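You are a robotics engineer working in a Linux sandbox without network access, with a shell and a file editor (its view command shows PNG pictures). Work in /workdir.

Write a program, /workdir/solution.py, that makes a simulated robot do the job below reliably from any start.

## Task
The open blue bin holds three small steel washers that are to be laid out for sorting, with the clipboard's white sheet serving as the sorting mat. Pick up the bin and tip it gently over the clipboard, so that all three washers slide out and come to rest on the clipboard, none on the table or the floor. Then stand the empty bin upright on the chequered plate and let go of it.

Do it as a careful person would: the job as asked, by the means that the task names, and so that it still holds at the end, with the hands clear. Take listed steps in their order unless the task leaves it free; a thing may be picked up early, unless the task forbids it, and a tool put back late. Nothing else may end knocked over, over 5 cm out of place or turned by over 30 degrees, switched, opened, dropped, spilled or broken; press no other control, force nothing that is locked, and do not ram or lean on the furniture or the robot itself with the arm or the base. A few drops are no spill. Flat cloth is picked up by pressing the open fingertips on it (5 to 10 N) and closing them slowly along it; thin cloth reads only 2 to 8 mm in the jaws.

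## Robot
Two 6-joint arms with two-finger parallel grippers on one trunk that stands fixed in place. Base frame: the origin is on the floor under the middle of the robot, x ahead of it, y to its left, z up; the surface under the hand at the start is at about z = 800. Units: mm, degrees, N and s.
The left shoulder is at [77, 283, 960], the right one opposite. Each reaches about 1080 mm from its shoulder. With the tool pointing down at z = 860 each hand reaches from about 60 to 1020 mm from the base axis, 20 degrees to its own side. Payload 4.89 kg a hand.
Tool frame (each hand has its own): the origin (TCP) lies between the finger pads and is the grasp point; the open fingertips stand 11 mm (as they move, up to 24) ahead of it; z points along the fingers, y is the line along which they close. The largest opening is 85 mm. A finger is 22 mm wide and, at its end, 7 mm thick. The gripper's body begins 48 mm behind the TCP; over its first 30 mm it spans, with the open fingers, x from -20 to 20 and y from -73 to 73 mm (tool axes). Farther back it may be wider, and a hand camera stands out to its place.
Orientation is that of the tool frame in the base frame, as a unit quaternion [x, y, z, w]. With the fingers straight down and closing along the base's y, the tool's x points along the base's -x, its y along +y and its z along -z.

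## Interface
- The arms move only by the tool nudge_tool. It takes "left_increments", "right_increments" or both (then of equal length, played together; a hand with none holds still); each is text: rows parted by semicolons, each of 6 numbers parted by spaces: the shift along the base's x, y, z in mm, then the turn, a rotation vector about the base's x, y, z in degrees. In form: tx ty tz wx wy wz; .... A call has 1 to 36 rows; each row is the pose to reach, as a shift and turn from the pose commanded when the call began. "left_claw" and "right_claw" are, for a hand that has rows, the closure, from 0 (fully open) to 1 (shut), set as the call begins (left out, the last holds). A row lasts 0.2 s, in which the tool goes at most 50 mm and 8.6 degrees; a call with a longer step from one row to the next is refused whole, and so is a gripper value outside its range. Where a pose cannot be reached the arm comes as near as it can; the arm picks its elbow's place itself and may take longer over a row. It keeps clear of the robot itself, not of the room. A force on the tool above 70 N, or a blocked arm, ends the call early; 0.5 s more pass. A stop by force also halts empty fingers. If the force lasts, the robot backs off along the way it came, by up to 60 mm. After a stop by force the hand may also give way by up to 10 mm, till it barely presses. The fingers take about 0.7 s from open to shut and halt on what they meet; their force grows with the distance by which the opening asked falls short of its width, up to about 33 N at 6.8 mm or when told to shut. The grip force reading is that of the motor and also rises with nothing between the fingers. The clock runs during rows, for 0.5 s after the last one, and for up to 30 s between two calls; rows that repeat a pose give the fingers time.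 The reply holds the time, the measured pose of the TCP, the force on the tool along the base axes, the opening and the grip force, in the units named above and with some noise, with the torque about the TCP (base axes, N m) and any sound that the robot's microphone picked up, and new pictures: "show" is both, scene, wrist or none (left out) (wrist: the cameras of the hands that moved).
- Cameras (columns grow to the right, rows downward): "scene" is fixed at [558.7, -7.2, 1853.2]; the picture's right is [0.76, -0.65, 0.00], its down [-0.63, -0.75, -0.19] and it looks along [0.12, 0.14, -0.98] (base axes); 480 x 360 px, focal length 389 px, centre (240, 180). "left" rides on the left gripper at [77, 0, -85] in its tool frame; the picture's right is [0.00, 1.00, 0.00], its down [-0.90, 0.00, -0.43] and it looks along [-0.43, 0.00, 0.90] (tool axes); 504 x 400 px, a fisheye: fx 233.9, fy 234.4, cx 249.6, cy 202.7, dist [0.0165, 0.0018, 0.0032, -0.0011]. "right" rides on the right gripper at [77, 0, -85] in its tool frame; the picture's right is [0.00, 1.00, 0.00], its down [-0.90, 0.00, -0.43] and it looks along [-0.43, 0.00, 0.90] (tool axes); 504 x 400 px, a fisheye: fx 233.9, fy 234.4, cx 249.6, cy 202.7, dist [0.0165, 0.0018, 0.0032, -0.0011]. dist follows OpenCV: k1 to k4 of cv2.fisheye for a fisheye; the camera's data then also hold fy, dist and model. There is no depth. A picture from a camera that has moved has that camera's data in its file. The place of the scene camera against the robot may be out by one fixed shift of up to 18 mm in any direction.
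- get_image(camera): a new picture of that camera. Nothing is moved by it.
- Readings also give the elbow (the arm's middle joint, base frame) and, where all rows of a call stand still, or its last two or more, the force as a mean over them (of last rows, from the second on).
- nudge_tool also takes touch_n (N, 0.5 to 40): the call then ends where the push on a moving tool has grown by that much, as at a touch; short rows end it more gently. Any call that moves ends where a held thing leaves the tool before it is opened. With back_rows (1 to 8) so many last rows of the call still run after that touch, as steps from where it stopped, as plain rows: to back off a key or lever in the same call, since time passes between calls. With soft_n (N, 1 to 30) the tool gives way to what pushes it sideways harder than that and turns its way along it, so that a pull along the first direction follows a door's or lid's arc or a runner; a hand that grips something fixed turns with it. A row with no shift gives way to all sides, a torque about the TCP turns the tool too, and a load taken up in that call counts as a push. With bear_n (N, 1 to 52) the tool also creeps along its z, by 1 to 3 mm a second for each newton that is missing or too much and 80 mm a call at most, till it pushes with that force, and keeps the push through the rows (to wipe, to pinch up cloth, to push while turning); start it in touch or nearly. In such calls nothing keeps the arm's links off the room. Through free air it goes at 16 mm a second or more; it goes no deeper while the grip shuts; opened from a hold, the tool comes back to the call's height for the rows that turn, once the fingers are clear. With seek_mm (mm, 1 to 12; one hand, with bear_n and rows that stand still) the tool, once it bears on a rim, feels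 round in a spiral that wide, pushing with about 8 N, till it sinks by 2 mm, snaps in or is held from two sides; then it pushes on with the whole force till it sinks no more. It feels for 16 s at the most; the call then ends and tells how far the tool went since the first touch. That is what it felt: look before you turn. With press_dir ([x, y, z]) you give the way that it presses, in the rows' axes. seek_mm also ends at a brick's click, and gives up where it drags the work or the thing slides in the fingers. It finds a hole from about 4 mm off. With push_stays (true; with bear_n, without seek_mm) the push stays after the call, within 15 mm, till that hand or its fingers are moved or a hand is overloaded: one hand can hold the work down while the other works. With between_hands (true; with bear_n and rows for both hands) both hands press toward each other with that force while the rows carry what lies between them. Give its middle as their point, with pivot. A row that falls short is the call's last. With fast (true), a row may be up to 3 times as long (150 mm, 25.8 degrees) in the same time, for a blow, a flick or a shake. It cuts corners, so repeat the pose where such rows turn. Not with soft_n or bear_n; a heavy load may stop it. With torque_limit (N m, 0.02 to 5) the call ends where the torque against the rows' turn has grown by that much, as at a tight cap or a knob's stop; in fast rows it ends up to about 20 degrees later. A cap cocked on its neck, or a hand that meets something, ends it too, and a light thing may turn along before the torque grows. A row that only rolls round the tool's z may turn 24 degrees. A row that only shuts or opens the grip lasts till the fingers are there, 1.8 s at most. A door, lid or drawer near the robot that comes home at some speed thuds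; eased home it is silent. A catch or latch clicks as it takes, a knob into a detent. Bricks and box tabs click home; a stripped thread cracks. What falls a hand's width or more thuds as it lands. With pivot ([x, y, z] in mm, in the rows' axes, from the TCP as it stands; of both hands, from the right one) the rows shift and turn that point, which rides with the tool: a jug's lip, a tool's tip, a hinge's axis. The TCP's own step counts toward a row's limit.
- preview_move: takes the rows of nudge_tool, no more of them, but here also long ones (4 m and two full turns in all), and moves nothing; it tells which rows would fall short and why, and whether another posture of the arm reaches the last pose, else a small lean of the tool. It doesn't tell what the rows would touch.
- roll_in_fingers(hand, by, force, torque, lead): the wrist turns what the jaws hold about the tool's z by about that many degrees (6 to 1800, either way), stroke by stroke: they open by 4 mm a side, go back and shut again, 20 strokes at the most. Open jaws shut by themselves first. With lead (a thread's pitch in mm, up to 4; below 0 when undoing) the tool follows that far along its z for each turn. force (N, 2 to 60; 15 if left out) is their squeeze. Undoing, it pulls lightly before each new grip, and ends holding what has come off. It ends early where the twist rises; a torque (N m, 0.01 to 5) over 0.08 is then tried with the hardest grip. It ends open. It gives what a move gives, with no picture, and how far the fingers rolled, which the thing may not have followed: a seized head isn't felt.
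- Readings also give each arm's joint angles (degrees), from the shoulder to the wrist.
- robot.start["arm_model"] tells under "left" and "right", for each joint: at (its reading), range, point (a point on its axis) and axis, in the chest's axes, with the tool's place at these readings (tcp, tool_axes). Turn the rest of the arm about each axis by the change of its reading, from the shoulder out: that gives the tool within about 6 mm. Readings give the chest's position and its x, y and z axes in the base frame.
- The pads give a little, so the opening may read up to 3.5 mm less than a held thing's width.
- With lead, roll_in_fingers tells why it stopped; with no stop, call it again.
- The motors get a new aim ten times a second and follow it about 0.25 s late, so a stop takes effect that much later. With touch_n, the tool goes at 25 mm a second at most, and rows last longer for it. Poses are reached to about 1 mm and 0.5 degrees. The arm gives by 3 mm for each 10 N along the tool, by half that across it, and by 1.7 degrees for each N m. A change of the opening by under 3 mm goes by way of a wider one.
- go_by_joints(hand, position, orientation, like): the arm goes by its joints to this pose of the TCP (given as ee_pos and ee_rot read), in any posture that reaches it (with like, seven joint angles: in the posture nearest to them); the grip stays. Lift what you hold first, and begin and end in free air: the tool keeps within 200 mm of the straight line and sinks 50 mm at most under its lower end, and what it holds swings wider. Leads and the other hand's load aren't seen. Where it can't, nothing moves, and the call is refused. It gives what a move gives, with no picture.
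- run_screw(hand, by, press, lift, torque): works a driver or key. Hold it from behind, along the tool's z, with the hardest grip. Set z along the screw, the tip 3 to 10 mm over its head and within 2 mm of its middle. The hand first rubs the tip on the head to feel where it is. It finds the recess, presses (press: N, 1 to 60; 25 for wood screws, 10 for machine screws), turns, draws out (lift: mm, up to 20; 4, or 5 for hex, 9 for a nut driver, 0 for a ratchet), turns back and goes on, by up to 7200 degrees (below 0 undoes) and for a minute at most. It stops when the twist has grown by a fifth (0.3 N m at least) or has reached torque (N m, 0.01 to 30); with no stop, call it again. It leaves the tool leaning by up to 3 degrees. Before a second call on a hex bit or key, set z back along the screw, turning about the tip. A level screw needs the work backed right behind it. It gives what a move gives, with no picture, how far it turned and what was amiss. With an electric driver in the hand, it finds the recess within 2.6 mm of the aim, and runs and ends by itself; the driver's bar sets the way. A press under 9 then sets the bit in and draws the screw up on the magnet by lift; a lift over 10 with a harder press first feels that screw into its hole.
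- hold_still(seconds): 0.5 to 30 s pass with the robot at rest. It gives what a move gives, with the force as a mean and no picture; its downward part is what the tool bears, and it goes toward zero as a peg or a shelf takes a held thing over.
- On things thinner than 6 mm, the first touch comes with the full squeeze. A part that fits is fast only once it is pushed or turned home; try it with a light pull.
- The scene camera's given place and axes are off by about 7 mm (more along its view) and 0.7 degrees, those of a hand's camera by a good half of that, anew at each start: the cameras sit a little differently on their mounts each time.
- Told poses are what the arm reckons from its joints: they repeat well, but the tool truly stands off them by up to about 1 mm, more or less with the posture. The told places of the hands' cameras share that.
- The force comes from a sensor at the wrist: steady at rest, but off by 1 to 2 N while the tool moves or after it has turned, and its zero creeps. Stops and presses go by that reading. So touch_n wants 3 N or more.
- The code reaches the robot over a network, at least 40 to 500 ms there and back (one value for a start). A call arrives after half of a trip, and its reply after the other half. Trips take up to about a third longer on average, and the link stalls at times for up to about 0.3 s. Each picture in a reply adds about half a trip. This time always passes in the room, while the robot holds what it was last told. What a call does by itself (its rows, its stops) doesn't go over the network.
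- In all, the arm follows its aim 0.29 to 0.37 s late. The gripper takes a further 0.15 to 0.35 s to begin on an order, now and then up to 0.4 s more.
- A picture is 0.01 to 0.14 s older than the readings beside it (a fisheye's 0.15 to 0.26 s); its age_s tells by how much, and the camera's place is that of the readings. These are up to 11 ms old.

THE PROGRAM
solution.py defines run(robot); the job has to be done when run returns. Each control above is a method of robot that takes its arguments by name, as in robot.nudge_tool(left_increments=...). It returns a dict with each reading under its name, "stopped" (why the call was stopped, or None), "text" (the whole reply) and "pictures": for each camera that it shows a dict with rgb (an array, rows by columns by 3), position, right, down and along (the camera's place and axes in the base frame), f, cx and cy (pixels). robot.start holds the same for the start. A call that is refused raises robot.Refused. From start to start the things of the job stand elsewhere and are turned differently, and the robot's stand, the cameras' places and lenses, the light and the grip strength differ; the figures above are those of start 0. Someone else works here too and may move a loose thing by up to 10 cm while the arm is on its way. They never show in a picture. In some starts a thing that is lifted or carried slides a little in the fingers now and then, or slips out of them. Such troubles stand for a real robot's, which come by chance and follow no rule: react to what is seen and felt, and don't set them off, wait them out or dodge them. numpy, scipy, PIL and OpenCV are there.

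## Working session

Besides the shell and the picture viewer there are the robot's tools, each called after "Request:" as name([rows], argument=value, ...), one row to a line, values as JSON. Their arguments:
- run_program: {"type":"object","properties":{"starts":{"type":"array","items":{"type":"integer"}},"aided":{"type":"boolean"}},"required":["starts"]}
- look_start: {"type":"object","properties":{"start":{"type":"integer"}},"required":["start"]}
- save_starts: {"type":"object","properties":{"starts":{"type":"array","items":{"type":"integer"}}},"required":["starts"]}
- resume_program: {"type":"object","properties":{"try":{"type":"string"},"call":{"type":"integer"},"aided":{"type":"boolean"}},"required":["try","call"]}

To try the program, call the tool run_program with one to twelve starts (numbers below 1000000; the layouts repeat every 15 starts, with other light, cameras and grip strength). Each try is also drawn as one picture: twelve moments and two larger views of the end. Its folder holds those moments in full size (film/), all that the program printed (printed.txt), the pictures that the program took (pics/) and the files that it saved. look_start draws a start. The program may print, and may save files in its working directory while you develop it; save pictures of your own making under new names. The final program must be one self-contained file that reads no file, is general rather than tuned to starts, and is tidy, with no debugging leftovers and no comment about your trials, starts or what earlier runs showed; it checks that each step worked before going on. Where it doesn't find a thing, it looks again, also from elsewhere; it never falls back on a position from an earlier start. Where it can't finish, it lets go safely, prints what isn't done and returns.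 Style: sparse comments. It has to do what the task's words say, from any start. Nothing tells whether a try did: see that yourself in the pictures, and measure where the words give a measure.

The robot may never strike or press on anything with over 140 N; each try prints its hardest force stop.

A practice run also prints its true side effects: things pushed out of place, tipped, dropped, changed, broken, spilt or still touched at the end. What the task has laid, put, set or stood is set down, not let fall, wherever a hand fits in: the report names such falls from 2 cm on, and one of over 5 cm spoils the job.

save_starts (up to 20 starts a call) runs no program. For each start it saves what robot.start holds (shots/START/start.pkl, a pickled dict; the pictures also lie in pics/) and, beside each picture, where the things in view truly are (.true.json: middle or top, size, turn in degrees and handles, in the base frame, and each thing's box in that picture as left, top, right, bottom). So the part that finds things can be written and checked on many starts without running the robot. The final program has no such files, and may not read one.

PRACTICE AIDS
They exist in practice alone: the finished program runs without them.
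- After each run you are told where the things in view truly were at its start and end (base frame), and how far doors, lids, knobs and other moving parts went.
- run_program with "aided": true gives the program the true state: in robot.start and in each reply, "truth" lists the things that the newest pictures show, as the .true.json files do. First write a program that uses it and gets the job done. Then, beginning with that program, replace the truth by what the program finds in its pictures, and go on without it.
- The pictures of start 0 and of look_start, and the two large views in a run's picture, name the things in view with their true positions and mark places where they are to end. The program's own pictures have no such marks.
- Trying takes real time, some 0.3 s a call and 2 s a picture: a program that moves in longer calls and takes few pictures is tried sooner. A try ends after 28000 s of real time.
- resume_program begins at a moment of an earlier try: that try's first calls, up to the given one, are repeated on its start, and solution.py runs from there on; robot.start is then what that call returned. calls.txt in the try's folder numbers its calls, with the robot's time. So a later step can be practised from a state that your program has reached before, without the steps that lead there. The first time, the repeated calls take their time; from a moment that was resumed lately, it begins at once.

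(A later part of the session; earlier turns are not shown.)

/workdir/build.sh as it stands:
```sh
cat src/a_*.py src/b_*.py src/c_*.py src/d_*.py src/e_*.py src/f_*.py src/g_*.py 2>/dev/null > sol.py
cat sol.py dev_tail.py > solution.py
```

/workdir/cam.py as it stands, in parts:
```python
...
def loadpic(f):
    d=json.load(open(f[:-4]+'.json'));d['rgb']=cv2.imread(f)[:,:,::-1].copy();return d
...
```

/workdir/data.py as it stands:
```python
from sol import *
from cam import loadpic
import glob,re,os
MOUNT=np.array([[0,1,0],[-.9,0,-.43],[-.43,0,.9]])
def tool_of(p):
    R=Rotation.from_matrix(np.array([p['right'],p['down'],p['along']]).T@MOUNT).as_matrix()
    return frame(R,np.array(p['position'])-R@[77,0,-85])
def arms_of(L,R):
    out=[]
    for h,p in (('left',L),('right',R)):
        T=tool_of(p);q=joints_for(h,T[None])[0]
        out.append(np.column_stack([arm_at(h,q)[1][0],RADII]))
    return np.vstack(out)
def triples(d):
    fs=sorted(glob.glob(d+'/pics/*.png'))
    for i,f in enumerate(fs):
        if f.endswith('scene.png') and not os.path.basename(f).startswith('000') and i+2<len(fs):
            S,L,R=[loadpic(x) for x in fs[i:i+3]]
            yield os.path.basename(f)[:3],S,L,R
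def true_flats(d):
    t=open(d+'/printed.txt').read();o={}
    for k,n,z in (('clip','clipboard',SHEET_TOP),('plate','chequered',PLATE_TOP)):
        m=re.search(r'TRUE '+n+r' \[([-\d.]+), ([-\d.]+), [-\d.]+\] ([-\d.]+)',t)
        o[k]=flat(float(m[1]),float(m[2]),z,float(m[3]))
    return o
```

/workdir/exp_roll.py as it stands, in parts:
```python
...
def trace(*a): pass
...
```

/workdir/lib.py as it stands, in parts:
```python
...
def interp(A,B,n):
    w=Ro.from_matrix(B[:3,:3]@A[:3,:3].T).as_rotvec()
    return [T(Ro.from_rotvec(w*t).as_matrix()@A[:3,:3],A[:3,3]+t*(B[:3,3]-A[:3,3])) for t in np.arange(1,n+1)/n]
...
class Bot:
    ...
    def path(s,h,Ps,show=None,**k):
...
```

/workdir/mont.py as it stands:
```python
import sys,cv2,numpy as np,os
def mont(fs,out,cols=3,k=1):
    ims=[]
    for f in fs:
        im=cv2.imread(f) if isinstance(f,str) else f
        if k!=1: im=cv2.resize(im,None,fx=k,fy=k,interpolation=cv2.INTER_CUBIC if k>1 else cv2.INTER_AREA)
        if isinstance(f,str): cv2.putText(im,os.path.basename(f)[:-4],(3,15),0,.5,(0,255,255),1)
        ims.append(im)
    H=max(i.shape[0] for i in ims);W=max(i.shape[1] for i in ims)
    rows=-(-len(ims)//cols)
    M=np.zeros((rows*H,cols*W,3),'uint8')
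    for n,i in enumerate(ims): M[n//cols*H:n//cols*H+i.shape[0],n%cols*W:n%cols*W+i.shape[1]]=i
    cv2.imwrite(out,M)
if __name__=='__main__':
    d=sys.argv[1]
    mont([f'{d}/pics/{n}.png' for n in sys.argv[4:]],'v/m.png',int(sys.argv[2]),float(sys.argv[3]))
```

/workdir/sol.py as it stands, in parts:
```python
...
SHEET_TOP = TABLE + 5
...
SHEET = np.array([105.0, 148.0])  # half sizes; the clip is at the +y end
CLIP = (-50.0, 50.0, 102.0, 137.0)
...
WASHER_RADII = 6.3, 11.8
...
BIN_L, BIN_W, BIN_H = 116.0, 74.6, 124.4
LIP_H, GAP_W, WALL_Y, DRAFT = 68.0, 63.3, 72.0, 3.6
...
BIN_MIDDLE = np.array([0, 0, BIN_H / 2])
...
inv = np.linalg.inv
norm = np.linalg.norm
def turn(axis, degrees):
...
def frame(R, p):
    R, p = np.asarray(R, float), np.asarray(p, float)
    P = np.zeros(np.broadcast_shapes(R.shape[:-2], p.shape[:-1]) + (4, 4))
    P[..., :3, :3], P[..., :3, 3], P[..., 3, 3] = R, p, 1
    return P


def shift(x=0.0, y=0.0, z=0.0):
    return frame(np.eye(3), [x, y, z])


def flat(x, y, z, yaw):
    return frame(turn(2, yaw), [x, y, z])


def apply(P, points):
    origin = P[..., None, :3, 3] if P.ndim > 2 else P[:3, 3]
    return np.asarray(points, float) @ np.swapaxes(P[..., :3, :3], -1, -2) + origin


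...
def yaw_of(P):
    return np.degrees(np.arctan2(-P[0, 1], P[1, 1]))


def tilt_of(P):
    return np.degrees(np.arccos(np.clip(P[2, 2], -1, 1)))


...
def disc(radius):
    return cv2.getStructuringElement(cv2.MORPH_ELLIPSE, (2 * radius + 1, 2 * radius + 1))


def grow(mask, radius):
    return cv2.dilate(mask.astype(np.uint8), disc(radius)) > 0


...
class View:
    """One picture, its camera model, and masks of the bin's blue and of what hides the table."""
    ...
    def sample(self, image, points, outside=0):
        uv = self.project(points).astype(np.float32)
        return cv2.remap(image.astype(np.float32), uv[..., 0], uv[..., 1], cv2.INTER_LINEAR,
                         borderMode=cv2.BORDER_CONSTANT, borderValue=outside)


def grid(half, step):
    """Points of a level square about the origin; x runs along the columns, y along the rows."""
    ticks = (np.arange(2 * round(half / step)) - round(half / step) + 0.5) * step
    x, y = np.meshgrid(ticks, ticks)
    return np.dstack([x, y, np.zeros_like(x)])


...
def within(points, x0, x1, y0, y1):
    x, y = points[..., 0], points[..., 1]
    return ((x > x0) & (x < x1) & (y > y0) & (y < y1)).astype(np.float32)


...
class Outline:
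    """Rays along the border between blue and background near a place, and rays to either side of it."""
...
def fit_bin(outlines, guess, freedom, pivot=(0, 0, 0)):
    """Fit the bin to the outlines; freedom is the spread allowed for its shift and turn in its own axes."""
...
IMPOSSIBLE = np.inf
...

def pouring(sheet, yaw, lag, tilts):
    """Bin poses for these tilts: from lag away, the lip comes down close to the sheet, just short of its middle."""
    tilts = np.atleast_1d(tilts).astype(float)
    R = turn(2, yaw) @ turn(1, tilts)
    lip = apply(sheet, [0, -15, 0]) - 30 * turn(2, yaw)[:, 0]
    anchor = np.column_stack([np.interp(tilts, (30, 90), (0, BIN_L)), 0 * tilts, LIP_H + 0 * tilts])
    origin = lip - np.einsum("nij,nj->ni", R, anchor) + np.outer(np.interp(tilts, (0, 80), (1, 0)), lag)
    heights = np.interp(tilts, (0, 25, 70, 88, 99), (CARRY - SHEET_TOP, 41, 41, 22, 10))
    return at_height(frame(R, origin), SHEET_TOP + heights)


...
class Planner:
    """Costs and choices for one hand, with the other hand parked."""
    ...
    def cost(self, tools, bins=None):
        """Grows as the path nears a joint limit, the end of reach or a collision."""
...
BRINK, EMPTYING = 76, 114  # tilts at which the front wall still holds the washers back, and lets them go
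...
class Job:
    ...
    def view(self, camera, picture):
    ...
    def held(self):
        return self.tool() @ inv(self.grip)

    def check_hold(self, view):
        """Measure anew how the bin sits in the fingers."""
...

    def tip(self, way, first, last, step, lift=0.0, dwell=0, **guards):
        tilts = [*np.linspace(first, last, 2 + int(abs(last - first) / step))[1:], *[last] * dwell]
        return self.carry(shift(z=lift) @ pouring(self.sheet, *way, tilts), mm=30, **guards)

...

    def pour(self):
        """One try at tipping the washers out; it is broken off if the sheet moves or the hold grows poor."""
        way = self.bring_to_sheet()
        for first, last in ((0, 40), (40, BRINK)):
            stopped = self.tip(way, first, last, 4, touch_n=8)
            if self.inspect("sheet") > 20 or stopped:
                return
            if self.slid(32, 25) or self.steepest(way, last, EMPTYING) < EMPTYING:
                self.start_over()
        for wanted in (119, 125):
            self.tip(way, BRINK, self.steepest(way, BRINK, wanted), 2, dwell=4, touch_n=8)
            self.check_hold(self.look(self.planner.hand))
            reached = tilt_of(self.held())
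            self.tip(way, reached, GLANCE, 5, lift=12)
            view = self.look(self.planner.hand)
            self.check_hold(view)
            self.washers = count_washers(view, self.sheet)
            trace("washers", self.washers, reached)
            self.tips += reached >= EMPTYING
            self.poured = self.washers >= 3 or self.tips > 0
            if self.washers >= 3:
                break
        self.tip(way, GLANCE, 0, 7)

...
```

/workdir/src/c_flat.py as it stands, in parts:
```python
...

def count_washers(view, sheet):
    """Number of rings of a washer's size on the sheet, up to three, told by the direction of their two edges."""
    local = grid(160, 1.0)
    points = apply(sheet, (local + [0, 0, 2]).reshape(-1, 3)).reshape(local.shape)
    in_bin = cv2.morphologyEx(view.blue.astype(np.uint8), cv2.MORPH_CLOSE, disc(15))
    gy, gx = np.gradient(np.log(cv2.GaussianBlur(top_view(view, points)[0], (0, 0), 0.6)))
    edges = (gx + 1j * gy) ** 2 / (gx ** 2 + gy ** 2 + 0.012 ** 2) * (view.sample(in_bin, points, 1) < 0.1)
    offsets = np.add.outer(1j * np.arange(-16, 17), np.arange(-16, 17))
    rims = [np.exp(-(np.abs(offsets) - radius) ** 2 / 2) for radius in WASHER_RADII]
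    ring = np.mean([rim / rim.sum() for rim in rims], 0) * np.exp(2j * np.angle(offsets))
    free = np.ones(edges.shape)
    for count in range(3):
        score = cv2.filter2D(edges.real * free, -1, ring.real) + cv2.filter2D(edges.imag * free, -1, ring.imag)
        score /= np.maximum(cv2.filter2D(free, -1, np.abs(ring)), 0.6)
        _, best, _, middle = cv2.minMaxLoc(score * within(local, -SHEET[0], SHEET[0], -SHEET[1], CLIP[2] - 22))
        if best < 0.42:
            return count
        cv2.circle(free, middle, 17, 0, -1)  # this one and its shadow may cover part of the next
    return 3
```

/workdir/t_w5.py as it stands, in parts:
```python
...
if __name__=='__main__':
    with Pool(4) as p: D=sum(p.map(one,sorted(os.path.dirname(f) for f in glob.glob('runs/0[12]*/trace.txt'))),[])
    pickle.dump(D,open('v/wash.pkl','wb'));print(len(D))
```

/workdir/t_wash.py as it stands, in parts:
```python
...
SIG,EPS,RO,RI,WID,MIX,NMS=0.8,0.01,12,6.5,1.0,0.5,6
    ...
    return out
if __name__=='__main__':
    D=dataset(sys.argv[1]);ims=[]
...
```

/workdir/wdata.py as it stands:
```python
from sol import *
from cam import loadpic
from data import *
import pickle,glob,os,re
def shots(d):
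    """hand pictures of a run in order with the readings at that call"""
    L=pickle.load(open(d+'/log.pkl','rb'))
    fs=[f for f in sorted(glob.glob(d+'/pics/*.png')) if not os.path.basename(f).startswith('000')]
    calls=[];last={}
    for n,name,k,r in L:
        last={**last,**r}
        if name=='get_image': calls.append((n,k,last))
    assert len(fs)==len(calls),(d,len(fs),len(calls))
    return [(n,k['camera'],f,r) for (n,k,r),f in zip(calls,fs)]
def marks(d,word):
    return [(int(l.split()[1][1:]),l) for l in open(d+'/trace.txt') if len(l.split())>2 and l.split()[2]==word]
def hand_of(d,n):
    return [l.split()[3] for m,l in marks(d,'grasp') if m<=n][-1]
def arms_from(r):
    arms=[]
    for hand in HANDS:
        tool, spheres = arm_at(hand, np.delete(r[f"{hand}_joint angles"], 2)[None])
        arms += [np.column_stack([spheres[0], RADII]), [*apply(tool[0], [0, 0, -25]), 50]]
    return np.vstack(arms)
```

```bash
cd /workdir && python3 final.py >/dev/null && cat > t_ov2.py <<'E'
from wdata import *
import itertools,sys
rows=[]
for f in sorted(glob.glob('runs/0[12]*/log.pkl')):
    d=os.path.dirname(f)
    if not os.path.exists(d+'/trace.txt'): continue
    L=pickle.load(open(f,'rb'));ws=marks(d,'washers')
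    if not ws: continue
    W={}
    for n,name,k,r in L:
        t=[x['centre'] for x in r.get('truth') or [] if x['name']=='washer']
        if len(t)==3: W[n]=np.array(t,float)
    if not W: continue
    c=W[max(W)]
    dm=min(np.hypot(*(a-b)[:2]) for a,b in itertools.combinations(c,2))
    out=[]
    hs=[(m,l) for m,l in marks(d,'hold') if m<ws[0][0]]
    for lo,hi in((0,8),(33,47),(68,84)):
        s='?'
        for m,l in hs[-5:]:
            g=re.search(r'<([-\d]+) ([-\d]+) ([-\d.]+) y([-\d.]+) t([-\d.]+) r([-\d.]+)>',l)
            if not g: continue
            x,y,z,yaw,t,r=map(float,g.groups())
            ms=[k for k in (m,m-1,m-2) if k in W]
            if lo<=t<hi and ms:
                H=frame(turn(2,yaw)@turn(1,t),[x,y,z]);p=apply(inv(H),W[ms[0]]);p=p[np.argsort(p[:,1])]
                s=' '.join('%d/%d'%(a,b) for a,b,_ in p)+(' r%.1f'%r if lo>60 else '')
        out.append('%-26s'%s)
    rows.append((dm,'%-13s %3.0f z%d '%(d[5:],dm,c[:,2].max())+'|'.join(out)))
for _,r in sorted(rows): print(r)
E
python3 t_ov2.py
```

```text
024_start106    9 z809 35/-56 -4/-52 29/-32      |103/-59 80/-52 103/-34    |102/-59 82/-46 102/-31 r0.2
021_start49    12 z808 8/-51 37/-29 -29/14       |?                         |95/-44 169/-30 153/13 r0.1
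024_start109   14 z808 -16/23 27/31 2/37         |102/13 103/47 80/50       |101/13 101/48 79/53 r0.6  
015_start27    15 z808 13/-42 -21/-40 -3/11      |96/-47 74/-43 96/8        |96/-47 74/-43 95/3 r0.1   
022_start77    19 z808 13/-17 -21/-7 0/23        |98/-20 85/0 97/20         |99/-23 98/1 98/25 r0.1    
015_start15    20 z808 18/-19 -16/-10 2/19       |103/-36 103/-10 101/13    |103/-36 102/-11 101/11 r0.4
019_start52    21 z808 12/-21 -22/-11 -3/18      |97/-24 84/-5 96/16        |97/-29 96/-4 95/19 r0.1   
019_start47    21 z808 96/-57 95/-32 96/-6       |95/-57 95/-32 95/-7       |96/-55 95/-30 96/-5 r0.3  
022_start61    22 z807 16/-21 -19/-11 0/18       |101/-30 94/-8 100/13      |100/-32 100/-8 100/17 r0.1
015_start26    22 z807 13/-20 -21/-9 -1/20       |98/-23 87/-1 97/19        |99/-24 99/0 98/23 r0.5    
015_start21    23 z806 14/-20 -20/-11 -1/18      |98/-30 98/-4 98/19        |99/-27 98/-2 98/21 r0.4   
020_start62    23 z806 14/-20 -20/-10 0/19       |100/-23 100/0 100/23      |100/-26 100/0 100/24 r0.1 
015_start24    23 z806 11/-22 -23/-10 -1/18      |96/-14 87/6 98/28         |96/-15 98/7 99/30 r-0.1   
019_start56    23 z806 15/-23 -18/-13 1/16       |100/-22 100/0 101/30      |98/-23 99/2 100/27 r0.8   
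019_start55    24 z806 54/5 60/28 46/88          |?                         |171/7 173/29 169/90 r-0.1 
017_start37    24 z806 16/-25 -19/-12 -3/21      |98/-29 97/-5 97/19        |99/-30 99/-7 98/16 r0.4   
017_start30    24 z806 10/-23 -24/-12 -4/17      |95/-25 84/-5 95/15        |95/-29 95/-5 95/18 r0.2   
017_start34    24 z806 11/-19 -24/-9 -2/19       |95/-22 95/3 95/27         |94/-22 95/1 95/25 r-0.1   
024_start108   24 z806 19/-20 -15/-11 4/18       |103/-25 90/-5 103/15      |103/-28 102/-4 102/19 r0.0
024_start102   24 z806 14/-19 -20/-9 0/20        |98/-21 98/4 98/28         |99/-22 99/5 98/29 r0.3    
015_start22    24 z806 15/-20 -19/-10 0/19       |99/-22 87/-2 99/18        |99/-25 98/0 98/23 r-0.2   
021_start72    24 z806 11/-22 -23/-11 -3/17      |96/-21 84/-2 97/17        |98/-25 98/-1 98/21 r0.3   
017_start38    25 z806 9/-15 -27/-8 -8/21        |90/-19 77/0 89/20         |89/-18 76/0 88/21 r0.0    
018_start48    25 z806 10/-18 -25/-8 -5/21       |95/-24 83/-4 94/16        |96/-28 95/-5 94/20 r0.2   
021_start65    25 z806 5/-21 -29/-11 -8/18       |91/-25 91/0 91/25         |91/-26 92/2 92/27 r-0.1   
021_start56    25 z806 14/-22 -20/-13 0/17       |99/-37 98/-12 98/11       |99/-37 99/-12 98/11 r0.9  
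021_start61    25 z825 15/-21 -19/-11 0/18       |101/-24 87/-5 100/13      |100/-30 100/-6 99/18 r0.0 
021_start66    25 z806 11/-21 -23/-12 -4/17      |96/-20 81/-2 96/16        |97/-26 96/-3 97/20 r-0.2  
024_start107   25 z806 8/-17 -26/-6 -5/23        |95/-18 82/1 95/21         |96/-22 96/2 96/25 r-0.0   
016_start25    25 z806 13/-21 -21/-9 0/19        |97/-25 97/1 98/30         |98/-27 99/0 100/28 r0.4   
017_start43    25 z806 6/-22 -29/-11 -7/18       |90/-27 91/-4 90/22        |90/-30 90/-4 91/25 r-0.3  
015_start20    25 z806 13/-21 -21/-11 -1/19      |99/-26 98/-2 98/25        |97/-26 98/-2 98/23 r0.1   
017_start32    25 z806 104/-16 104/7 103/37      |104/-17 103/7 103/36      |102/-20 102/4 101/35 r-0.1
021_start67    26 z806 19/-23 -17/-11 2/20       |102/-25 102/-2 102/22     |103/-27 103/-3 103/20 r0.4
021_start60    26 z806 11/-19 -23/-8 -3/21       |95/-23 95/1 94/25         |95/-25 95/2 94/27 r0.2    
015_start23    26 z806 18/-21 -15/-11 4/18       |102/-21 89/-1 102/18      |103/-27 102/-3 102/21 r-0.1
017_start39    26 z806 8/-22 -26/-11 -5/17       |93/-13 94/10 94/34        |94/-11 94/10 95/35 r0.3   
019_start45    26 z806 98/-27 98/-1 97/23        |99/-27 99/-1 98/23        |98/-26 98/0 98/24 r0.1    
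019_start51    26 z806 18/-25 -16/-14 4/14       |103/-26 104/-2 103/26     |102/-27 103/-3 104/24 r0.4
024_start100   26 z806 15/-17 -19/-8 0/21        |98/-15 98/8 99/32         |98/-16 98/7 99/34 r-0.7   
015_start19    26 z806 14/-18 -20/-8 1/20        |98/-26 98/-1 98/24        |100/-27 100/-3 100/23 r-0.3
015_start16    26 z806 10/-20 -23/-11 -4/18      |97/-24 83/-5 96/13        |95/-30 96/-3 95/21 r-0.2  
021_start68    27 z806 13/-24 -21/-13 0/16       |97/-32 97/-7 97/16        |97/-30 97/-7 97/18 r0.3   
021_start74    27 z806 34/-6 47/17 92/40         |141/-4 150/18 105/40      |166/-5 169/17 104/41 r0.3 
015_start18    27 z806 11/-20 -23/-11 -3/18      |96/-21 83/-2 95/18        |96/-25 95/-1 96/22 r0.3   
019_start46    28 z806 90/-40 91/-16 91/9        |94/-41 94/-16 94/8        |92/-42 93/-18 94/5 r0.1   
017_start36    29 z806 -35/-54 0/-54 -13/-3      |73/-50 96/-49 95/-7       |75/-50 99/-50 97/-7 r0.5  
019_start53    29 z806 9/-21 -25/-9 -5/20        |95/-31 95/-8 94/15        |94/-32 95/-7 94/18 r0.2   
021_start47    30 z806 14/-28 -21/-14 -2/17      |99/-31 99/-6 99/17        |100/-36 101/-9 101/17 r0.5
021_start63    30 z806 10/-17 -24/-7 -4/21       |95/-21 81/-2 94/17        |94/-37 94/-12 94/20 r-0.2 
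019_start50    31 z806 220/66 203/91 179/118     |?                         |173/-28 171/0 167/32 r0.4 
015_start17    31 z806 9/-19 -25/-10 -6/19       |94/-24 94/-1 93/22        |96/-26 95/0 95/22 r0.3    
014_start10    32 z806 9/-19 -25/-8 -5/21        |91/-17 79/1 92/21         |93/-21 94/2 95/26 r-0.6   
019_start54    32 z806 12/-18 -22/-7 -1/21       |95/-20 96/10 96/40        |95/-19 96/9 97/41 r0.0    
017_start31    32 z806 15/-20 -19/-11 0/19       |?                         |93/-27 92/-3 92/22 r0.1   
019_start57    33 z806 11/-15 -24/-5 -3/24       |95/-21 92/1 95/25         |95/-23 95/2 94/25 r-0.1   
017_start35    45 z806 -31/49 -4/51 40/54        |48/45 71/47 94/54         |93/-38 93/0 94/50 r-0.3   
```

```bash
cd /workdir && cat > t_in5.py <<'E'
from wdata import *
from t_wash import sheet_at
from multiprocessing import Pool
local=grid(160,1.0)
def tops(view,P,covered):
    points=apply(P,local.reshape(-1,3)).reshape(local.shape)
    return np.dstack([view.sample(view.rgb[...,i],points) for i in range(3)]).astype(np.uint8), view.sample(covered,points,1)<0.1
def one(d):
    out=[]
    try:
        S={s[0]:s for s in shots(d)};ws=marks(d,'washers')
        if not ws: return out
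        L=pickle.load(open(d+'/log.pkl','rb'))
        prev=-9
        for m,l in marks(d,'hold'):
            g=re.search(r'<([-\d]+) ([-\d]+) ([-\d.]+) y([-\d.]+) t([-\d.]+) r([-\d.]+)>',l)
            if not g: continue
            x,y,z,yaw,t,r=map(float,g.groups())
            if t>6: continue
            h=hand_of(d,m);s=[S[k] for k in (m,m-1,m-2) if k in S and S[k][1]==h]
            if not s: continue
            s=s[0]
            gg=re.findall(r'<([-\d]+) ([-\d]+) ([-\d.]+) y([-\d.]+) t([-\d.]+) r([-\d.]+)>',l)[-1]
            gx,gy,gz,gyaw,gt,gr=map(float,gg)
            tool=frame(Rotation.from_quat(s[3][h+'_ee_rot']).as_matrix(),s[3][h+'_ee_pos'])
            v=View(loadpic(s[2]),arms_from(s[3]))
            H=frame(turn(2,yaw)@turn(0,r),[x,y,z])
            H,q=fit_bin([Outline(v,apply(H,BIN_MIDDLE),400)],H,np.array([10,10,10,3,5,3.]),BIN_MIDDLE)
            tr=[apply(inv(H),t['centre']) for t in s[3].get('truth') or [] if t['name']=='washer']
            tr=[p for p in tr if abs(p[0])<BIN_L and abs(p[1])<72 and -8<p[2]<25]
            out.append((d[5:],s[0],q,*tops(v,H@shift(z=6),grow(v.gripper&~v.blue,0)),np.array(tr),s[2]))
    except Exception as e: print(d,repr(e)[:80])
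    return out
if __name__=='__main__':
    with Pool(2) as p: D=sum(p.map(one,sorted(os.path.dirname(f) for f in glob.glob('runs/0[12]*/trace.txt') if f[5:8]>='017')),[])
    pickle.dump(D,open('v/inbin.pkl','wb'));print(len(D))
E
sh build.sh; python3 final.py > /dev/null; time python3 t_in5.py
cat > t_in6.py <<'E'
from sol import *
from mont import mont
import pickle,sys
local=grid(160,1.0)
def greedy(im,ok,area,n=4):
    gy, gx = np.gradient(np.log(cv2.GaussianBlur(im.astype(np.float32)+8, (0, 0), 0.6)))
    edges = (gx + 1j * gy) ** 2 / (gx ** 2 + gy ** 2 + EPS ** 2) * ok
    offsets = np.add.outer(1j * np.arange(-16, 17), np.arange(-16, 17))
    rims = [np.exp(-(np.abs(offsets) - radius) ** 2 / 2) for radius in WASHER_RADII]
    ring = np.mean([rim / rim.sum() for rim in rims], 0) * np.exp(2j * np.angle(offsets))
    free=np.ones(im.shape);res=[]
    for i in range(n):
        score = cv2.filter2D(edges.real*free, -1, ring.real) + cv2.filter2D(edges.imag*free, -1, ring.imag)
        score/=np.maximum(cv2.filter2D(free,-1,np.abs(ring)),0.6)
        _,best,_,c=cv2.minMaxLoc(score*within(local,*area));res.append((round(best,2),local[c[::-1]][:2]))
        cv2.circle(free,c,17,0,-1)
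    return res
D=pickle.load(open('v/inbin.pkl','rb'));EPS=0.012
for name,f in (('red',lambda im:im[...,0]),('grey',lambda im:im.mean(2))):
    pos=[];neg=[]
    for nm,n,q,im,ok,tr,fn in D:
        r=greedy(f(im),1,(-BIN_L+10,BIN_L-6,-WALL_Y+6,WALL_Y-6))
        for p in tr:
            s=[a for a,c in r if norm(c-p[:2])<14]
            pos.append((max(s,default=0),nm,n,p[:2].round().tolist()))
        s=[(a,nm,n,c.tolist()) for a,c in r if all(norm(c-p[:2])>=14 for p in tr)]
        neg+=s[:1]
    pos.sort();neg.sort(reverse=True)
    print(name,len(pos),len(neg),'pos pct',np.percentile([p[0] for p in pos],[1,3,10,50]),'neg pct',np.percentile([p[0] for p in neg],[50,90,97,99]))
    print(*pos[:12],sep='\n');print(*neg[:12],sep='\n')
E
python3 t_in6.py
```

```text
351
red 476 350 pos pct [0.   0.   0.79 0.92] neg pct [0.34   0.41   0.4759 0.5351]
(0, '021_start61', 36, [111.0, -28.0])
(0, '021_start61', 38, [111.0, -28.0])
(0, '022_start61', 37, [112.0, -30.0])
(0, '022_start61', 37, [112.0, -6.0])
(0, '022_start61', 40, [113.0, -50.0])
(0, '022_start61', 43, [113.0, -49.0])
(0, '022_start61', 79, [110.0, -34.0])
(0, '022_start61', 83, [109.0, -35.0])
(0, '022_start77', 38, [108.0, 24.0])
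(0, '022_start77', 38, [109.0, -24.0])
(0, '022_start77', 38, [109.0, -0.0])
(0, '022_start77', 41, [108.0, -25.0])
(0.65, '017_start38', 13, [-91.5, -10.5])
(0.57, '021_start49', 147, [-88.5, -4.5])
(0.56, '021_start61', 11, [-76.5, 10.5])
(0.54, '021_start60', 12, [-68.5, 14.5])
(0.53, '022_start61', 11, [-77.5, 10.5])
(0.53, '017_start37', 12, [-82.5, 7.5])
(0.52, '021_start49', 144, [-87.5, -5.5])
(0.5, '021_start74', 18, [-90.5, -3.5])
(0.5, '021_start49', 141, [-67.5, 9.5])
(0.49, '021_start66', 12, [-67.5, 17.5])
(0.49, '017_start31', 13, [-89.5, 10.5])
(0.46, '017_start37', 30, [-99.5, -8.5])
grey 476 350 pos pct [0.    0.    0.685 0.89 ] neg pct [0.35   0.44   0.52   0.5551]
(0, '019_start46', 12, [-31.0, -9.0])
(0, '021_start61', 36, [111.0, -28.0])
(0, '021_start61', 38, [111.0, -28.0])
(0, '022_start61', 37, [112.0, -30.0])
(0, '022_start61', 37, [112.0, -6.0])
(0, '022_start61', 40, [113.0, -50.0])
(0, '022_start61', 43, [113.0, -49.0])
(0, '022_start61', 79, [110.0, -34.0])
(0, '022_start61', 83, [109.0, -35.0])
(0, '022_start77', 38, [108.0, 24.0])
(0, '022_start77', 38, [109.0, -24.0])
(0, '022_start77', 38, [109.0, -0.0])
(0.65, '017_start38', 13, [-91.5, -10.5])
(0.57, '021_start61', 11, [-77.5, 10.5])
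(0.56, '022_start61', 11, [-78.5, 9.5])
(0.56, '021_start60', 12, [-67.5, 15.5])
(0.55, '021_start49', 144, [-87.5, -5.5])
(0.54, '021_start63', 11, [107.5, 64.5])
(0.54, '017_start31', 66, [105.5, 62.5])
(0.53, '021_start74', 12, [108.5, 63.5])
(0.53, '021_start49', 147, [-89.5, -4.5])
(0.53, '017_start37', 12, [-82.5, 8.5])
(0.52, '021_start66', 12, [-67.5, 17.5])
(0.52, '019_start54', 12, [105.5, 58.5])
real	0m41.166s
user	1m19.426s
sys	0m0.906s
```

```bash
cd /workdir && python3 - <<'E'
import pickle,cv2
from mont import mont
D=pickle.load(open('v/inbin.pkl','rb'))
fs=[d[-1] for d in D if (d[0],d[1]) in(('021_start61',36),('021_start61',38),('022_start61',37),('022_start61',43),('022_start61',79),('022_start77',38),('022_start77',41),('019_start46',12))]
print([(d[0],d[1],d[5].round().tolist()) for d in D if len(d[5]) and d[5][:,0].max()>104])
mont(fs,'v/m.png',4,0.8)
E
```

```text
[('017_start32', 34, [[104.0, -18.0, 3.0], [103.0, 36.0, 4.0], [103.0, 7.0, 4.0]]), ('017_start32', 38, [[104.0, -18.0, 4.0], [103.0, 36.0, 4.0], [103.0, 6.0, 4.0]]), ('021_start61', 36, [[111.0, -28.0, 14.0]]), ('021_start61', 38, [[111.0, -28.0, 13.0]]), ('022_start61', 37, [[112.0, -30.0, 14.0], [112.0, -6.0, 14.0]]), ('022_start61', 40, [[99.0, -53.0, 2.0], [113.0, -50.0, 13.0]]), ('022_start61', 43, [[100.0, -54.0, 4.0], [113.0, -49.0, 14.0]]), ('022_start61', 77, [[96.0, -60.0, 9.0], [109.0, -56.0, 18.0]]), ('022_start61', 79, [[96.0, -61.0, 9.0], [110.0, -34.0, 20.0]]), ('022_start61', 83, [[94.0, -61.0, 9.0], [109.0, -35.0, 20.0]]), ('022_start77', 38, [[109.0, -24.0, 17.0], [108.0, 24.0, 18.0], [109.0, -0.0, 18.0]]), ('022_start77', 41, [[95.0, -53.0, 7.0], [108.0, -25.0, 18.0], [109.0, -50.0, 18.0]]), ('022_start77', 43, [[93.0, -52.0, 8.0], [107.0, -25.0, 19.0], [107.0, -51.0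, 18.0]]), ('022_start77', 46, [[96.0, -53.0, 7.0], [109.0, -27.0, 17.0], [110.0, -52.0, 16.0]]), ('022_start77', 79, [[95.0, -55.0, 6.0], [109.0, -28.0, 16.0], [109.0, -53.0, 16.0]]), ('022_start77', 82, [[91.0, -53.0, 8.0], [106.0, -21.0, 18.0], [105.0, -50.0, 18.0]]), ('022_start77', 84, [[94.0, -53.0, 7.0], [108.0, -29.0, 18.0], [108.0, -52.0, 18.0]]), ('022_start77', 87, [[95.0, -53.0, 7.0], [110.0, -8.0, 18.0], [109.0, -39.0, 17.0]])]
```

View /workdir/v/m.png

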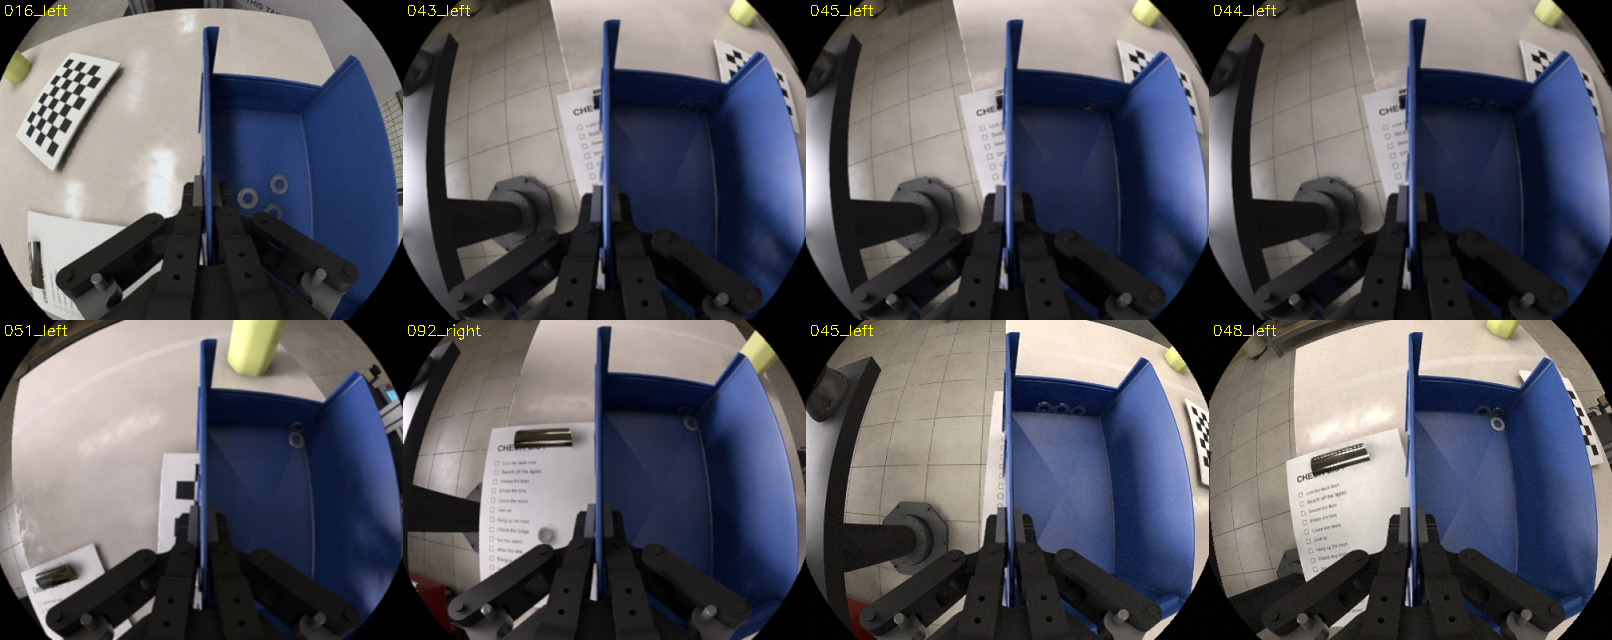

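```bash
cd /workdir && python3 - <<'E'
p='src/c_flat.py';s=open(p).read()
a=s.index("def count_washers")
s=s[:a]+'''def find_washers(view, image, surface, area, covered):
    """Places of up to three washers in an area of a surface, told by the direction of their two round edges."""
    local = grid(160, 1.0)
    points = apply(surface, local + [0, 0, 2])
    gy, gx = np.gradient(np.log(cv2.GaussianBlur(view.sample(image, points) + 8, (0, 0), 0.6)))
    edges = (gx + 1j * gy) ** 2 / (gx ** 2 + gy ** 2 + 0.012 ** 2) * (view.sample(covered, points, 1) < 0.1)
    offsets = np.add.outer(1j * np.arange(-16, 17), np.arange(-16, 17))
    rims = [np.exp(-(np.abs(offsets) - radius) ** 2 / 2) for radius in WASHER_RADII]
    ring = np.mean([rim / rim.sum() for rim in rims], 0) * np.exp(2j * np.angle(offsets))
    free, found = np.ones(edges.shape), []
    while len(found) < 3:
        score = cv2.filter2D(edges.real * free, -1, ring.real) + cv2.filter2D(edges.imag * free, -1, ring.imag)
        score /= np.maximum(cv2.filter2D(free, -1, np.abs(ring)), 0.6)
        _, best, _, middle = cv2.minMaxLoc(score * within(local, *area))
        if best < 0.42:
            break
        found.append(local[middle[::-1]])
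        cv2.circle(free, middle, 17, 0, -1)  # this one and its shadow may cover part of the next
    return found


def count_washers(view, sheet):
    in_bin = cv2.morphologyEx(view.blue.astype(np.uint8), cv2.MORPH_CLOSE, disc(15))
    area = -SHEET[0], SHEET[0], -SHEET[1], CLIP[2] - 22
    return len(find_washers(view, view.rgb.mean(2), sheet, area, in_bin))


def washers_side(view, held):
    """The side of the bin, 1 or -1, where the washers have gathered; 0 if they lie about its middle."""
    area = -55, BIN_L - 10, 10 - WALL_Y, WALL_Y - 10
    found = find_washers(view, view.rgb[..., 0], held @ shift(z=4), area, view.gripper)
    across = np.mean([p[1] for p in found]) if len(found) > 1 else 0
    return np.sign(across) * (abs(across) > 18)


'''
open(p,'w').write(s)

p='src/f_plan.py';s=open(p).read()
s=s.replace('''def pouring(sheet, yaw, lag, tilts):''','''def pouring(sheet, yaw, lag, tilts, roll=0.0):''')
s=s.replace('''    R = turn(2, yaw) @ turn(1, tilts)
''','''    R = turn(2, yaw) @ turn(0, np.interp(tilts, (0, 10, 28, 40), (0, roll, roll, 0))) @ turn(1, tilts)
''')
open(p,'w').write(s)

p='src/g_job.py';s=open(p).read()
s=s.replace('''def tip(self, way, first, last, step, lift=0.0, dwell=0, **guards):''','''def tip(self, way, first, last, step, roll=0.0, lift=0.0, dwell=0, **guards):''')
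s=s.replace('''pouring(self.sheet, *way, tilts), mm=30''','''pouring(self.sheet, *way, tilts, roll), mm=30''')
s=s.replace('''    def pour(self):''','''    def spreading_roll(self, way):
        """Washers along a side wall would come out in a pile; a slight roll away from it lines them up abreast."""
        roll = 10 * washers_side(self.look(self.planner.hand), self.held())
        bins = pouring(self.sheet, *way, np.linspace(0, 40, 5), roll)
        trace("roll", roll, self.planner.cost(bins @ self.grip, bins))
        return roll if self.planner.cost(bins @ self.grip, bins) < IMPOSSIBLE else 0

    def pour(self):''')
s=s.replace('''        for first, last in ((0, 40), (40, BRINK)):
            stopped = self.tip(way, first, last, 4, touch_n=8)''','''        roll = self.spreading_roll(way)
        for first, last in ((0, 40), (40, BRINK)):
            stopped = self.tip(way, first, last, 4, roll, touch_n=8)''')
open(p,'w').write(s)
E
sh build.sh; cat > t_in7.py <<'E'
from wdata import *
D=pickle.load(open('v/inbin.pkl','rb'))
import sol
class V:
    def __init__(s,im,ok): s.rgb=im.astype(np.float32);s.gripper=~ok
    def sample(s,image,points,outside=0): return image.astype(np.float32)
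from collections import Counter
C=Counter()
for nm,n,q,im,ok,tr,fn in D:
    v=V(im,ok);side=washers_side(v,np.eye(4))
    m=tr[:,1].mean() if len(tr) else 0
    want=np.sign(m)*(abs(m)>18)
    C[(len(tr),int(want),int(side))]+=1
    if want!=side: print(nm,n,side,tr.round().tolist())
print(sorted(C.items()))
E
python3 t_in7.py
cat > exp_roll.py <<'E'

def trace(*a): print(*a)
def run(robot):
    job = Job(robot)
    T = {t["name"][:9]: t for t in robot.get_image(camera="scene")["truth"] + robot.get_image(camera="left")["truth"]}
    c, b = T["clipboard"], T["parts bin"]
    job.sheet = flat(*c["centre"][:2], SHEET_TOP, c["yaw"])
    job.planner = Planner("left", None, [job.sheet])
    H = flat(*b["centre"][:2], b["centre"][2] - BIN_H / 2, b["yaw"] - 90)
    job.grip = job.first_grip = inv(H) @ job.tool()
    def look():
        r = robot.get_image(camera="left")
        job.check_hold(job.view("left", r["pictures"]["left"]))
        H = job.held()
        print("tilt %.0f" % tilt_of(H), job.grip[:3, 3].round(), [apply(inv(H), t["centre"]).round().tolist() for t in r["truth"] if t["name"] == "washer"])
    globals()["trace"] = lambda *a: print(*a) if a[0] == "roll" else None
    look()
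    H = job.held(); yaw = yaw_of(H)
    way = yaw, (H[:3, 3] - pouring(job.sheet, yaw, np.zeros(3), 0)[0][:3, 3]) * [1, 1, 0]
    job.gripper = job.look("left").gripper if 0 else None
    g, job.grip = job.grip, None
    gm = job.look("left").gripper
    job.grip, job.gripper = g, gm
    roll = job.spreading_roll(way)
    for a, b, step in [(0,40,4),(40,76,4),(76,119,2),(119,64,5)]:
        job.tip(way, a, b, step, roll, touch_n=8); look()
E
cat sol.py exp_roll.py > solution.py
```

```text
021_start49 48 0 [[17.0, -49.0, 4.0]]
021_start49 51 0 [[17.0, -49.0, 4.0]]
021_start49 53 0 [[17.0, -48.0, 5.0]]
021_start49 55 0 [[45.0, -51.0, 22.0]]
021_start49 57 0 [[15.0, -48.0, 3.0]]
021_start49 74 0 [[9.0, -53.0, 4.0]]
021_start49 76 0 [[9.0, -54.0, 4.0]]
021_start49 80 0 [[9.0, -53.0, 4.0]]
021_start61 36 0 [[111.0, -28.0, 14.0]]
021_start61 38 0 [[111.0, -28.0, 13.0]]
021_start61 41 0 [[99.0, -53.0, 2.0]]
021_start61 44 0 [[100.0, -53.0, 3.0]]
021_start74 46 0 [[92.0, 41.0, 13.0]]
021_start74 50 0 [[93.0, 40.0, 13.0]]
022_start61 40 0 [[99.0, -53.0, 2.0], [113.0, -50.0, 13.0]]
022_start61 43 0 [[100.0, -54.0, 4.0], [113.0, -49.0, 14.0]]
022_start61 77 0 [[96.0, -60.0, 9.0], [109.0, -56.0, 18.0]]
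022_start61 79 0 [[96.0, -61.0, 9.0], [110.0, -34.0, 20.0]]
022_start61 83 0 [[94.0, -61.0, 9.0], [109.0, -35.0, 20.0]]
022_start77 41 0 [[95.0, -53.0, 7.0], [108.0, -25.0, 18.0], [109.0, -50.0, 18.0]]
022_start77 43 0 [[93.0, -52.0, 8.0], [107.0, -25.0, 19.0], [107.0, -51.0, 18.0]]
022_start77 46 0 [[96.0, -53.0, 7.0], [109.0, -27.0, 17.0], [110.0, -52.0, 16.0]]
022_start77 79 0 [[95.0, -55.0, 6.0], [109.0, -28.0, 16.0], [109.0, -53.0, 16.0]]
022_start77 82 0 [[91.0, -53.0, 8.0], [106.0, -21.0, 18.0], [105.0, -50.0, 18.0]]
022_start77 84 0 [[94.0, -53.0, 7.0], [108.0, -29.0, 18.0], [108.0, -52.0, 18.0]]
022_start77 87 0 [[95.0, -53.0, 7.0], [110.0, -8.0, 18.0], [109.0, -39.0, 17.0]]
[((0, 0, 0), 181), ((1, -1, 0), 12), ((1, 1, 0), 2), ((2, -1, 0), 5), ((2, 0, 0), 1), ((3, -1, -1), 16), ((3, -1, 0), 7), ((3, 0, 0), 120), ((3, 1, 1), 7)]
```

Request:
resume_program(try="025_start116", call=38, aided=true)

```text
start 116: the program ran to its end; ended at 85 s after 13 calls; force stops 0; side effects: parts bin blue tipped; parts bin blue is still touched; picture: runs/029_start116/film.png
truly, at the start (base frame, mm): parts bin middle [780.0, -9.0, 862.0], turned 90.0 degrees; clipboard middle [693.0, 473.0, 809.0], turned 41.0 degrees; washer middle [795.0, -29.0, 805.0], turned -90.0 degrees; washer middle [780.0, 11.0, 805.0], turned -90.0 degrees; washer middle [760.0, -19.0, 805.0], turned -90.0 degrees; chequered calibration plate middle [1073.0, 341.0, 810.0], turned 88.0 degrees
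truly, at the end (base frame, mm): parts bin middle [732.0, 411.0, 975.0], turned -149.0 degrees; clipboard middle [693.0, 473.0, 809.0], turned 41.0 degrees; washer middle [674.0, 446.0, 809.0], turned 111.0 degrees; washer middle [713.0, 465.0, 806.0], turned -49.0 degrees; washer middle [666.0, 439.0, 806.0], turned -164.0 degrees; chequered calibration plate middle [1073.0, 341.0, 810.0], turned 88.0 degrees; camera swivel middle [580.0, -681.0, 1404.0], turned to -0.0 degrees (shut -75.0, open 30.0); depth camera middle [599.0, -670.0, 1475.0], turned to 20.0 degrees (shut 0.0, open 35.0); upper clamp knob middle [639.0, -646.0, 1109.0], turned to 0.0 degrees (shut 0.0, open 180.0)
truly, parts that move: camera swivel turns from -75 (shut) to 30 (open) degrees: -0 at the start, -0 to -0 on the way, -0 at the end; depth camera turns from 0 (shut) to 35 (open) degrees: 20 at the start, 20 to 20 on the way, 20 at the end; upper clamp knob turns from 0 (shut) to 180 (open) degrees: 0 at the start, 0 to 0 on the way, 0 at the end
tilt 1 [-17.  74. 111.] [[52.0, -51.0, 10.0], [24.0, -53.0, 11.0], [-4.0, -50.0, 11.0]]
roll -10.0 0.08272400700269311
tilt 40 [-19.  73. 117.] [[101.0, 37.0, 13.0], [101.0, -6.0, 11.0], [101.0, 60.0, 13.0]]
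tilt 75 [-18.  74. 118.] [[101.0, 38.0, 12.0], [102.0, -5.0, 11.0], [100.0, 61.0, 12.0]]
tilt 119 [-17.  73. 117.] [[131.0, 32.0, 112.0], [136.0, -11.0, 110.0], [135.0, 43.0, 111.0]]
tilt 64 [-17.  74. 117.] [[176.0, 34.0, 49.0], [177.0, -9.0, 44.0], [178.0, 45.0, 46.0]]
```

```bash
cd /workdir && sed -i 's/np.interp(tilts, (0, 10, 28, 40), (0, roll, roll, 0))/np.interp(tilts, (0, 10, 25, 32), (0, roll, roll, 0))/' src/f_plan.py && sed -i 's/\[(0,40,4),(40,76,4)/[(0,40,1.2),(40,76,4)/' exp_roll.py && sh build.sh && cat sol.py exp_roll.py > solution.py; for r in 024_start106 024_start109 015_start27 017_start36 017_start35; do echo $r; grep -B8 -m1 " washers " <(grep -v TRUE runs/$r/trace.txt) | cut -c1-90 | head -3; done
```

```text
024_start106
145.8 #95 hold 0.95 <561 -33 862.3 y63.7 t0.4 r-0.3> <-17 71 94.5 y179.4 t142.2 r1.6>
145.8 #95 track sheet 0.07 0.07 <574 8 y0>
149.8 #99 hold 0.84 <534 -86 918.2 y63.5 t39.8 r0.0> <-17 70 95.2 y179.0 t142.1 r1.8>
024_start109
 74.5 #34 hold 1.00 <552 204 853.1 y128.8 t2.6 r0.7> <-42 -71 103.9 y178.8 t137.9 r-0.3>
 74.5 #34 track sheet 0.21 0.21 <618 192 y-125>
 81.2 #38 hold 1.00 <628 143 915.4 y129.2 t41.9 r0.4> <-44 -70 109.1 y178.4 t135.9 r-0.3>
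015_start27
 71.6 #51 hold 1.00 <612 -248 840.3 y43.7 t1.6 r-0.8> <-13 73 102.0 y-179.6 t142.5 r1.1> 3
 71.6 #51 track sheet 0.20 0.20 <646 -232 y-115>
 75.7 #55 hold 0.92 <568 -288 916.5 y43.8 t40.5 r0.0> <-14 73 103.3 y-179.8 t142.2 r1.1> 2
017_start36
 65.8 #32 hold 0.80 <647 104 856.5 y87.5 t0.1 r0.0> <-23 72 99.8 y-178.7 t141.3 r0.4>
 65.8 #32 track sheet 0.31 0.31 <634 148 y54>
 71.3 #36 hold 0.73 <644 51 919.7 y88.3 t39.8 r0.1> <-21 73 98.7 y-179.2 t141.1 r0.7>
017_start35
 36.1 #22 hold 0.98 <627 55 862.1 y74.5 t0.3 r0.1> <-14 -75 114.4 y179.9 t143.5 r-1.6>
 36.1 #22 track sheet 0.20 0.20 <626 74 y140>
 40.4 #26 hold 0.96 <612 1 917.1 y74.2 t39.4 r-0.0> <-14 -75 115.8 y-179.7 t143.8 r-1.3>
```

Request:
resume_program(try="025_start116", call=38, aided=true)

```text
start 116: the program ran to its end; ended at 89 s after 13 calls; force stops 0; side effects: parts bin blue tipped; parts bin blue is still touched; picture: runs/030_start116/film.png
truly, at the start (base frame, mm): parts bin middle [780.0, -9.0, 862.0], turned 90.0 degrees; clipboard middle [693.0, 473.0, 809.0], turned 41.0 degrees; washer middle [795.0, -29.0, 805.0], turned -90.0 degrees; washer middle [780.0, 11.0, 805.0], turned -90.0 degrees; washer middle [760.0, -19.0, 805.0], turned -90.0 degrees; chequered calibration plate middle [1073.0, 341.0, 810.0], turned 88.0 degrees
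truly, at the end (base frame, mm): parts bin middle [731.0, 411.0, 975.0], turned -150.0 degrees; clipboard middle [693.0, 473.0, 809.0], turned 41.0 degrees; washer middle [657.0, 439.0, 807.0], turned 164.0 degrees; washer middle [698.0, 461.0, 806.0], turned 44.0 degrees; washer middle [677.0, 449.0, 806.0], turned 46.0 degrees; chequered calibration plate middle [1073.0, 341.0, 810.0], turned 88.0 degrees; camera swivel middle [580.0, -681.0, 1404.0], turned to -0.0 degrees (shut -75.0, open 30.0); depth camera middle [599.0, -670.0, 1475.0], turned to 20.0 degrees (shut 0.0, open 35.0); upper clamp knob middle [639.0, -646.0, 1109.0], turned to 0.0 degrees (shut 0.0, open 180.0)
truly, parts that move: camera swivel turns from -75 (shut) to 30 (open) degrees: -0 at the start, -0 to -0 on the way, -0 at the end; depth camera turns from 0 (shut) to 35 (open) degrees: 20 at the start, 20 to 20 on the way, 20 at the end; upper clamp knob turns from 0 (shut) to 180 (open) degrees: 0 at the start, 0 to 0 on the way, 0 at the end
tilt 1 [-17.  73. 111.] [[52.0, -51.0, 10.0], [24.0, -54.0, 11.0], [-4.0, -50.0, 11.0]]
roll -10.0 0.08209260503756993
tilt 40 [-18.  73. 110.] [[100.0, 60.0, 12.0], [101.0, 13.0, 12.0], [101.0, 36.0, 12.0]]
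tilt 76 [-18.  73. 112.] [[99.0, 61.0, 13.0], [101.0, 12.0, 12.0], [100.0, 37.0, 12.0]]
tilt 116 [-17.  74. 111.] [[132.0, 51.0, 107.0], [134.0, 4.0, 105.0], [134.0, 28.0, 105.0]]
tilt 64 [-16.  74. 111.] [[180.0, 50.0, 49.0], [180.0, 4.0, 47.0], [180.0, 28.0, 48.0]]
```

Request:
resume_program(try="024_start106", call=95, aided=true)

```text
start 106: the program ran to its end; ended at 169 s after 13 calls; force stops 0; side effects: parts bin blue tipped; parts bin blue is still touched; picture: runs/031_start106/film.png
truly, at the start (base frame, mm): parts bin middle [730.0, -271.0, 862.0], turned 90.0 degrees; clipboard middle [581.0, 13.0, 809.0], turned 0.0 degrees; washer middle [745.0, -291.0, 805.0], turned -90.0 degrees; washer middle [730.0, -251.0, 805.0], turned -90.0 degrees; washer middle [710.0, -281.0, 805.0], turned -90.0 degrees; chequered calibration plate middle [914.0, 101.0, 810.0], turned -26.0 degrees; upper clamp knob middle [589.0, -646.0, 1109.0], turned to 0.0 degrees (shut 0.0, open 180.0)
truly, at the end (base frame, mm): parts bin middle [560.0, -63.0, 968.0], turned 161.0 degrees; clipboard middle [581.0, 13.0, 809.0], turned 0.0 degrees; washer middle [540.0, 6.0, 809.0], turned 123.0 degrees; washer middle [527.0, -28.0, 851.0], turned -61.0 degrees; chequered calibration plate middle [914.0, 101.0, 810.0], turned -26.0 degrees; camera swivel middle [530.0, -681.0, 1404.0], turned to -0.0 degrees (shut -75.0, open 30.0); depth camera middle [549.0, -670.0, 1475.0], turned to 20.0 degrees (shut 0.0, open 35.0); upper clamp knob middle [589.0, -646.0, 1109.0], turned to 0.0 degrees (shut 0.0, open 180.0)
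truly, parts that move: upper clamp knob turns from 0 (shut) to 180 (open) degrees: 0 at the start, 0 to 0 on the way, 0 at the end; camera swivel turns from -75 (shut) to 30 (open) degrees: -0 at the start, -0 to -0 on the way, -0 at the end; depth camera turns from 0 (shut) to 35 (open) degrees: 20 at the start, 20 to 20 on the way, 20 at the end
tilt 6 [-5. 69. 84.] [[37.0, -69.0, 6.0], [32.0, -45.0, 4.0], [-3.0, -63.0, 7.0]]
roll -10.0 0.12545891158804096
tilt 40 [-6. 70. 86.] [[109.0, 15.0, -2.0], [111.0, 38.0, -4.0], [87.0, 40.0, -3.0]]
tilt 76 [-6. 71. 84.] [[108.0, 13.0, -1.0], [110.0, 37.0, -4.0], [87.0, 39.0, -3.0]]
tilt 93 [-9. 70. 86.] [[116.0, 36.0, 15.0], [119.0, 36.0, 16.0], [121.0, 40.0, 56.0]]
tilt 63 [-7. 69. 85.] [[175.0, 38.0, 37.0], [122.0, 37.0, 25.0], [177.0, 39.0, 34.0]]
```

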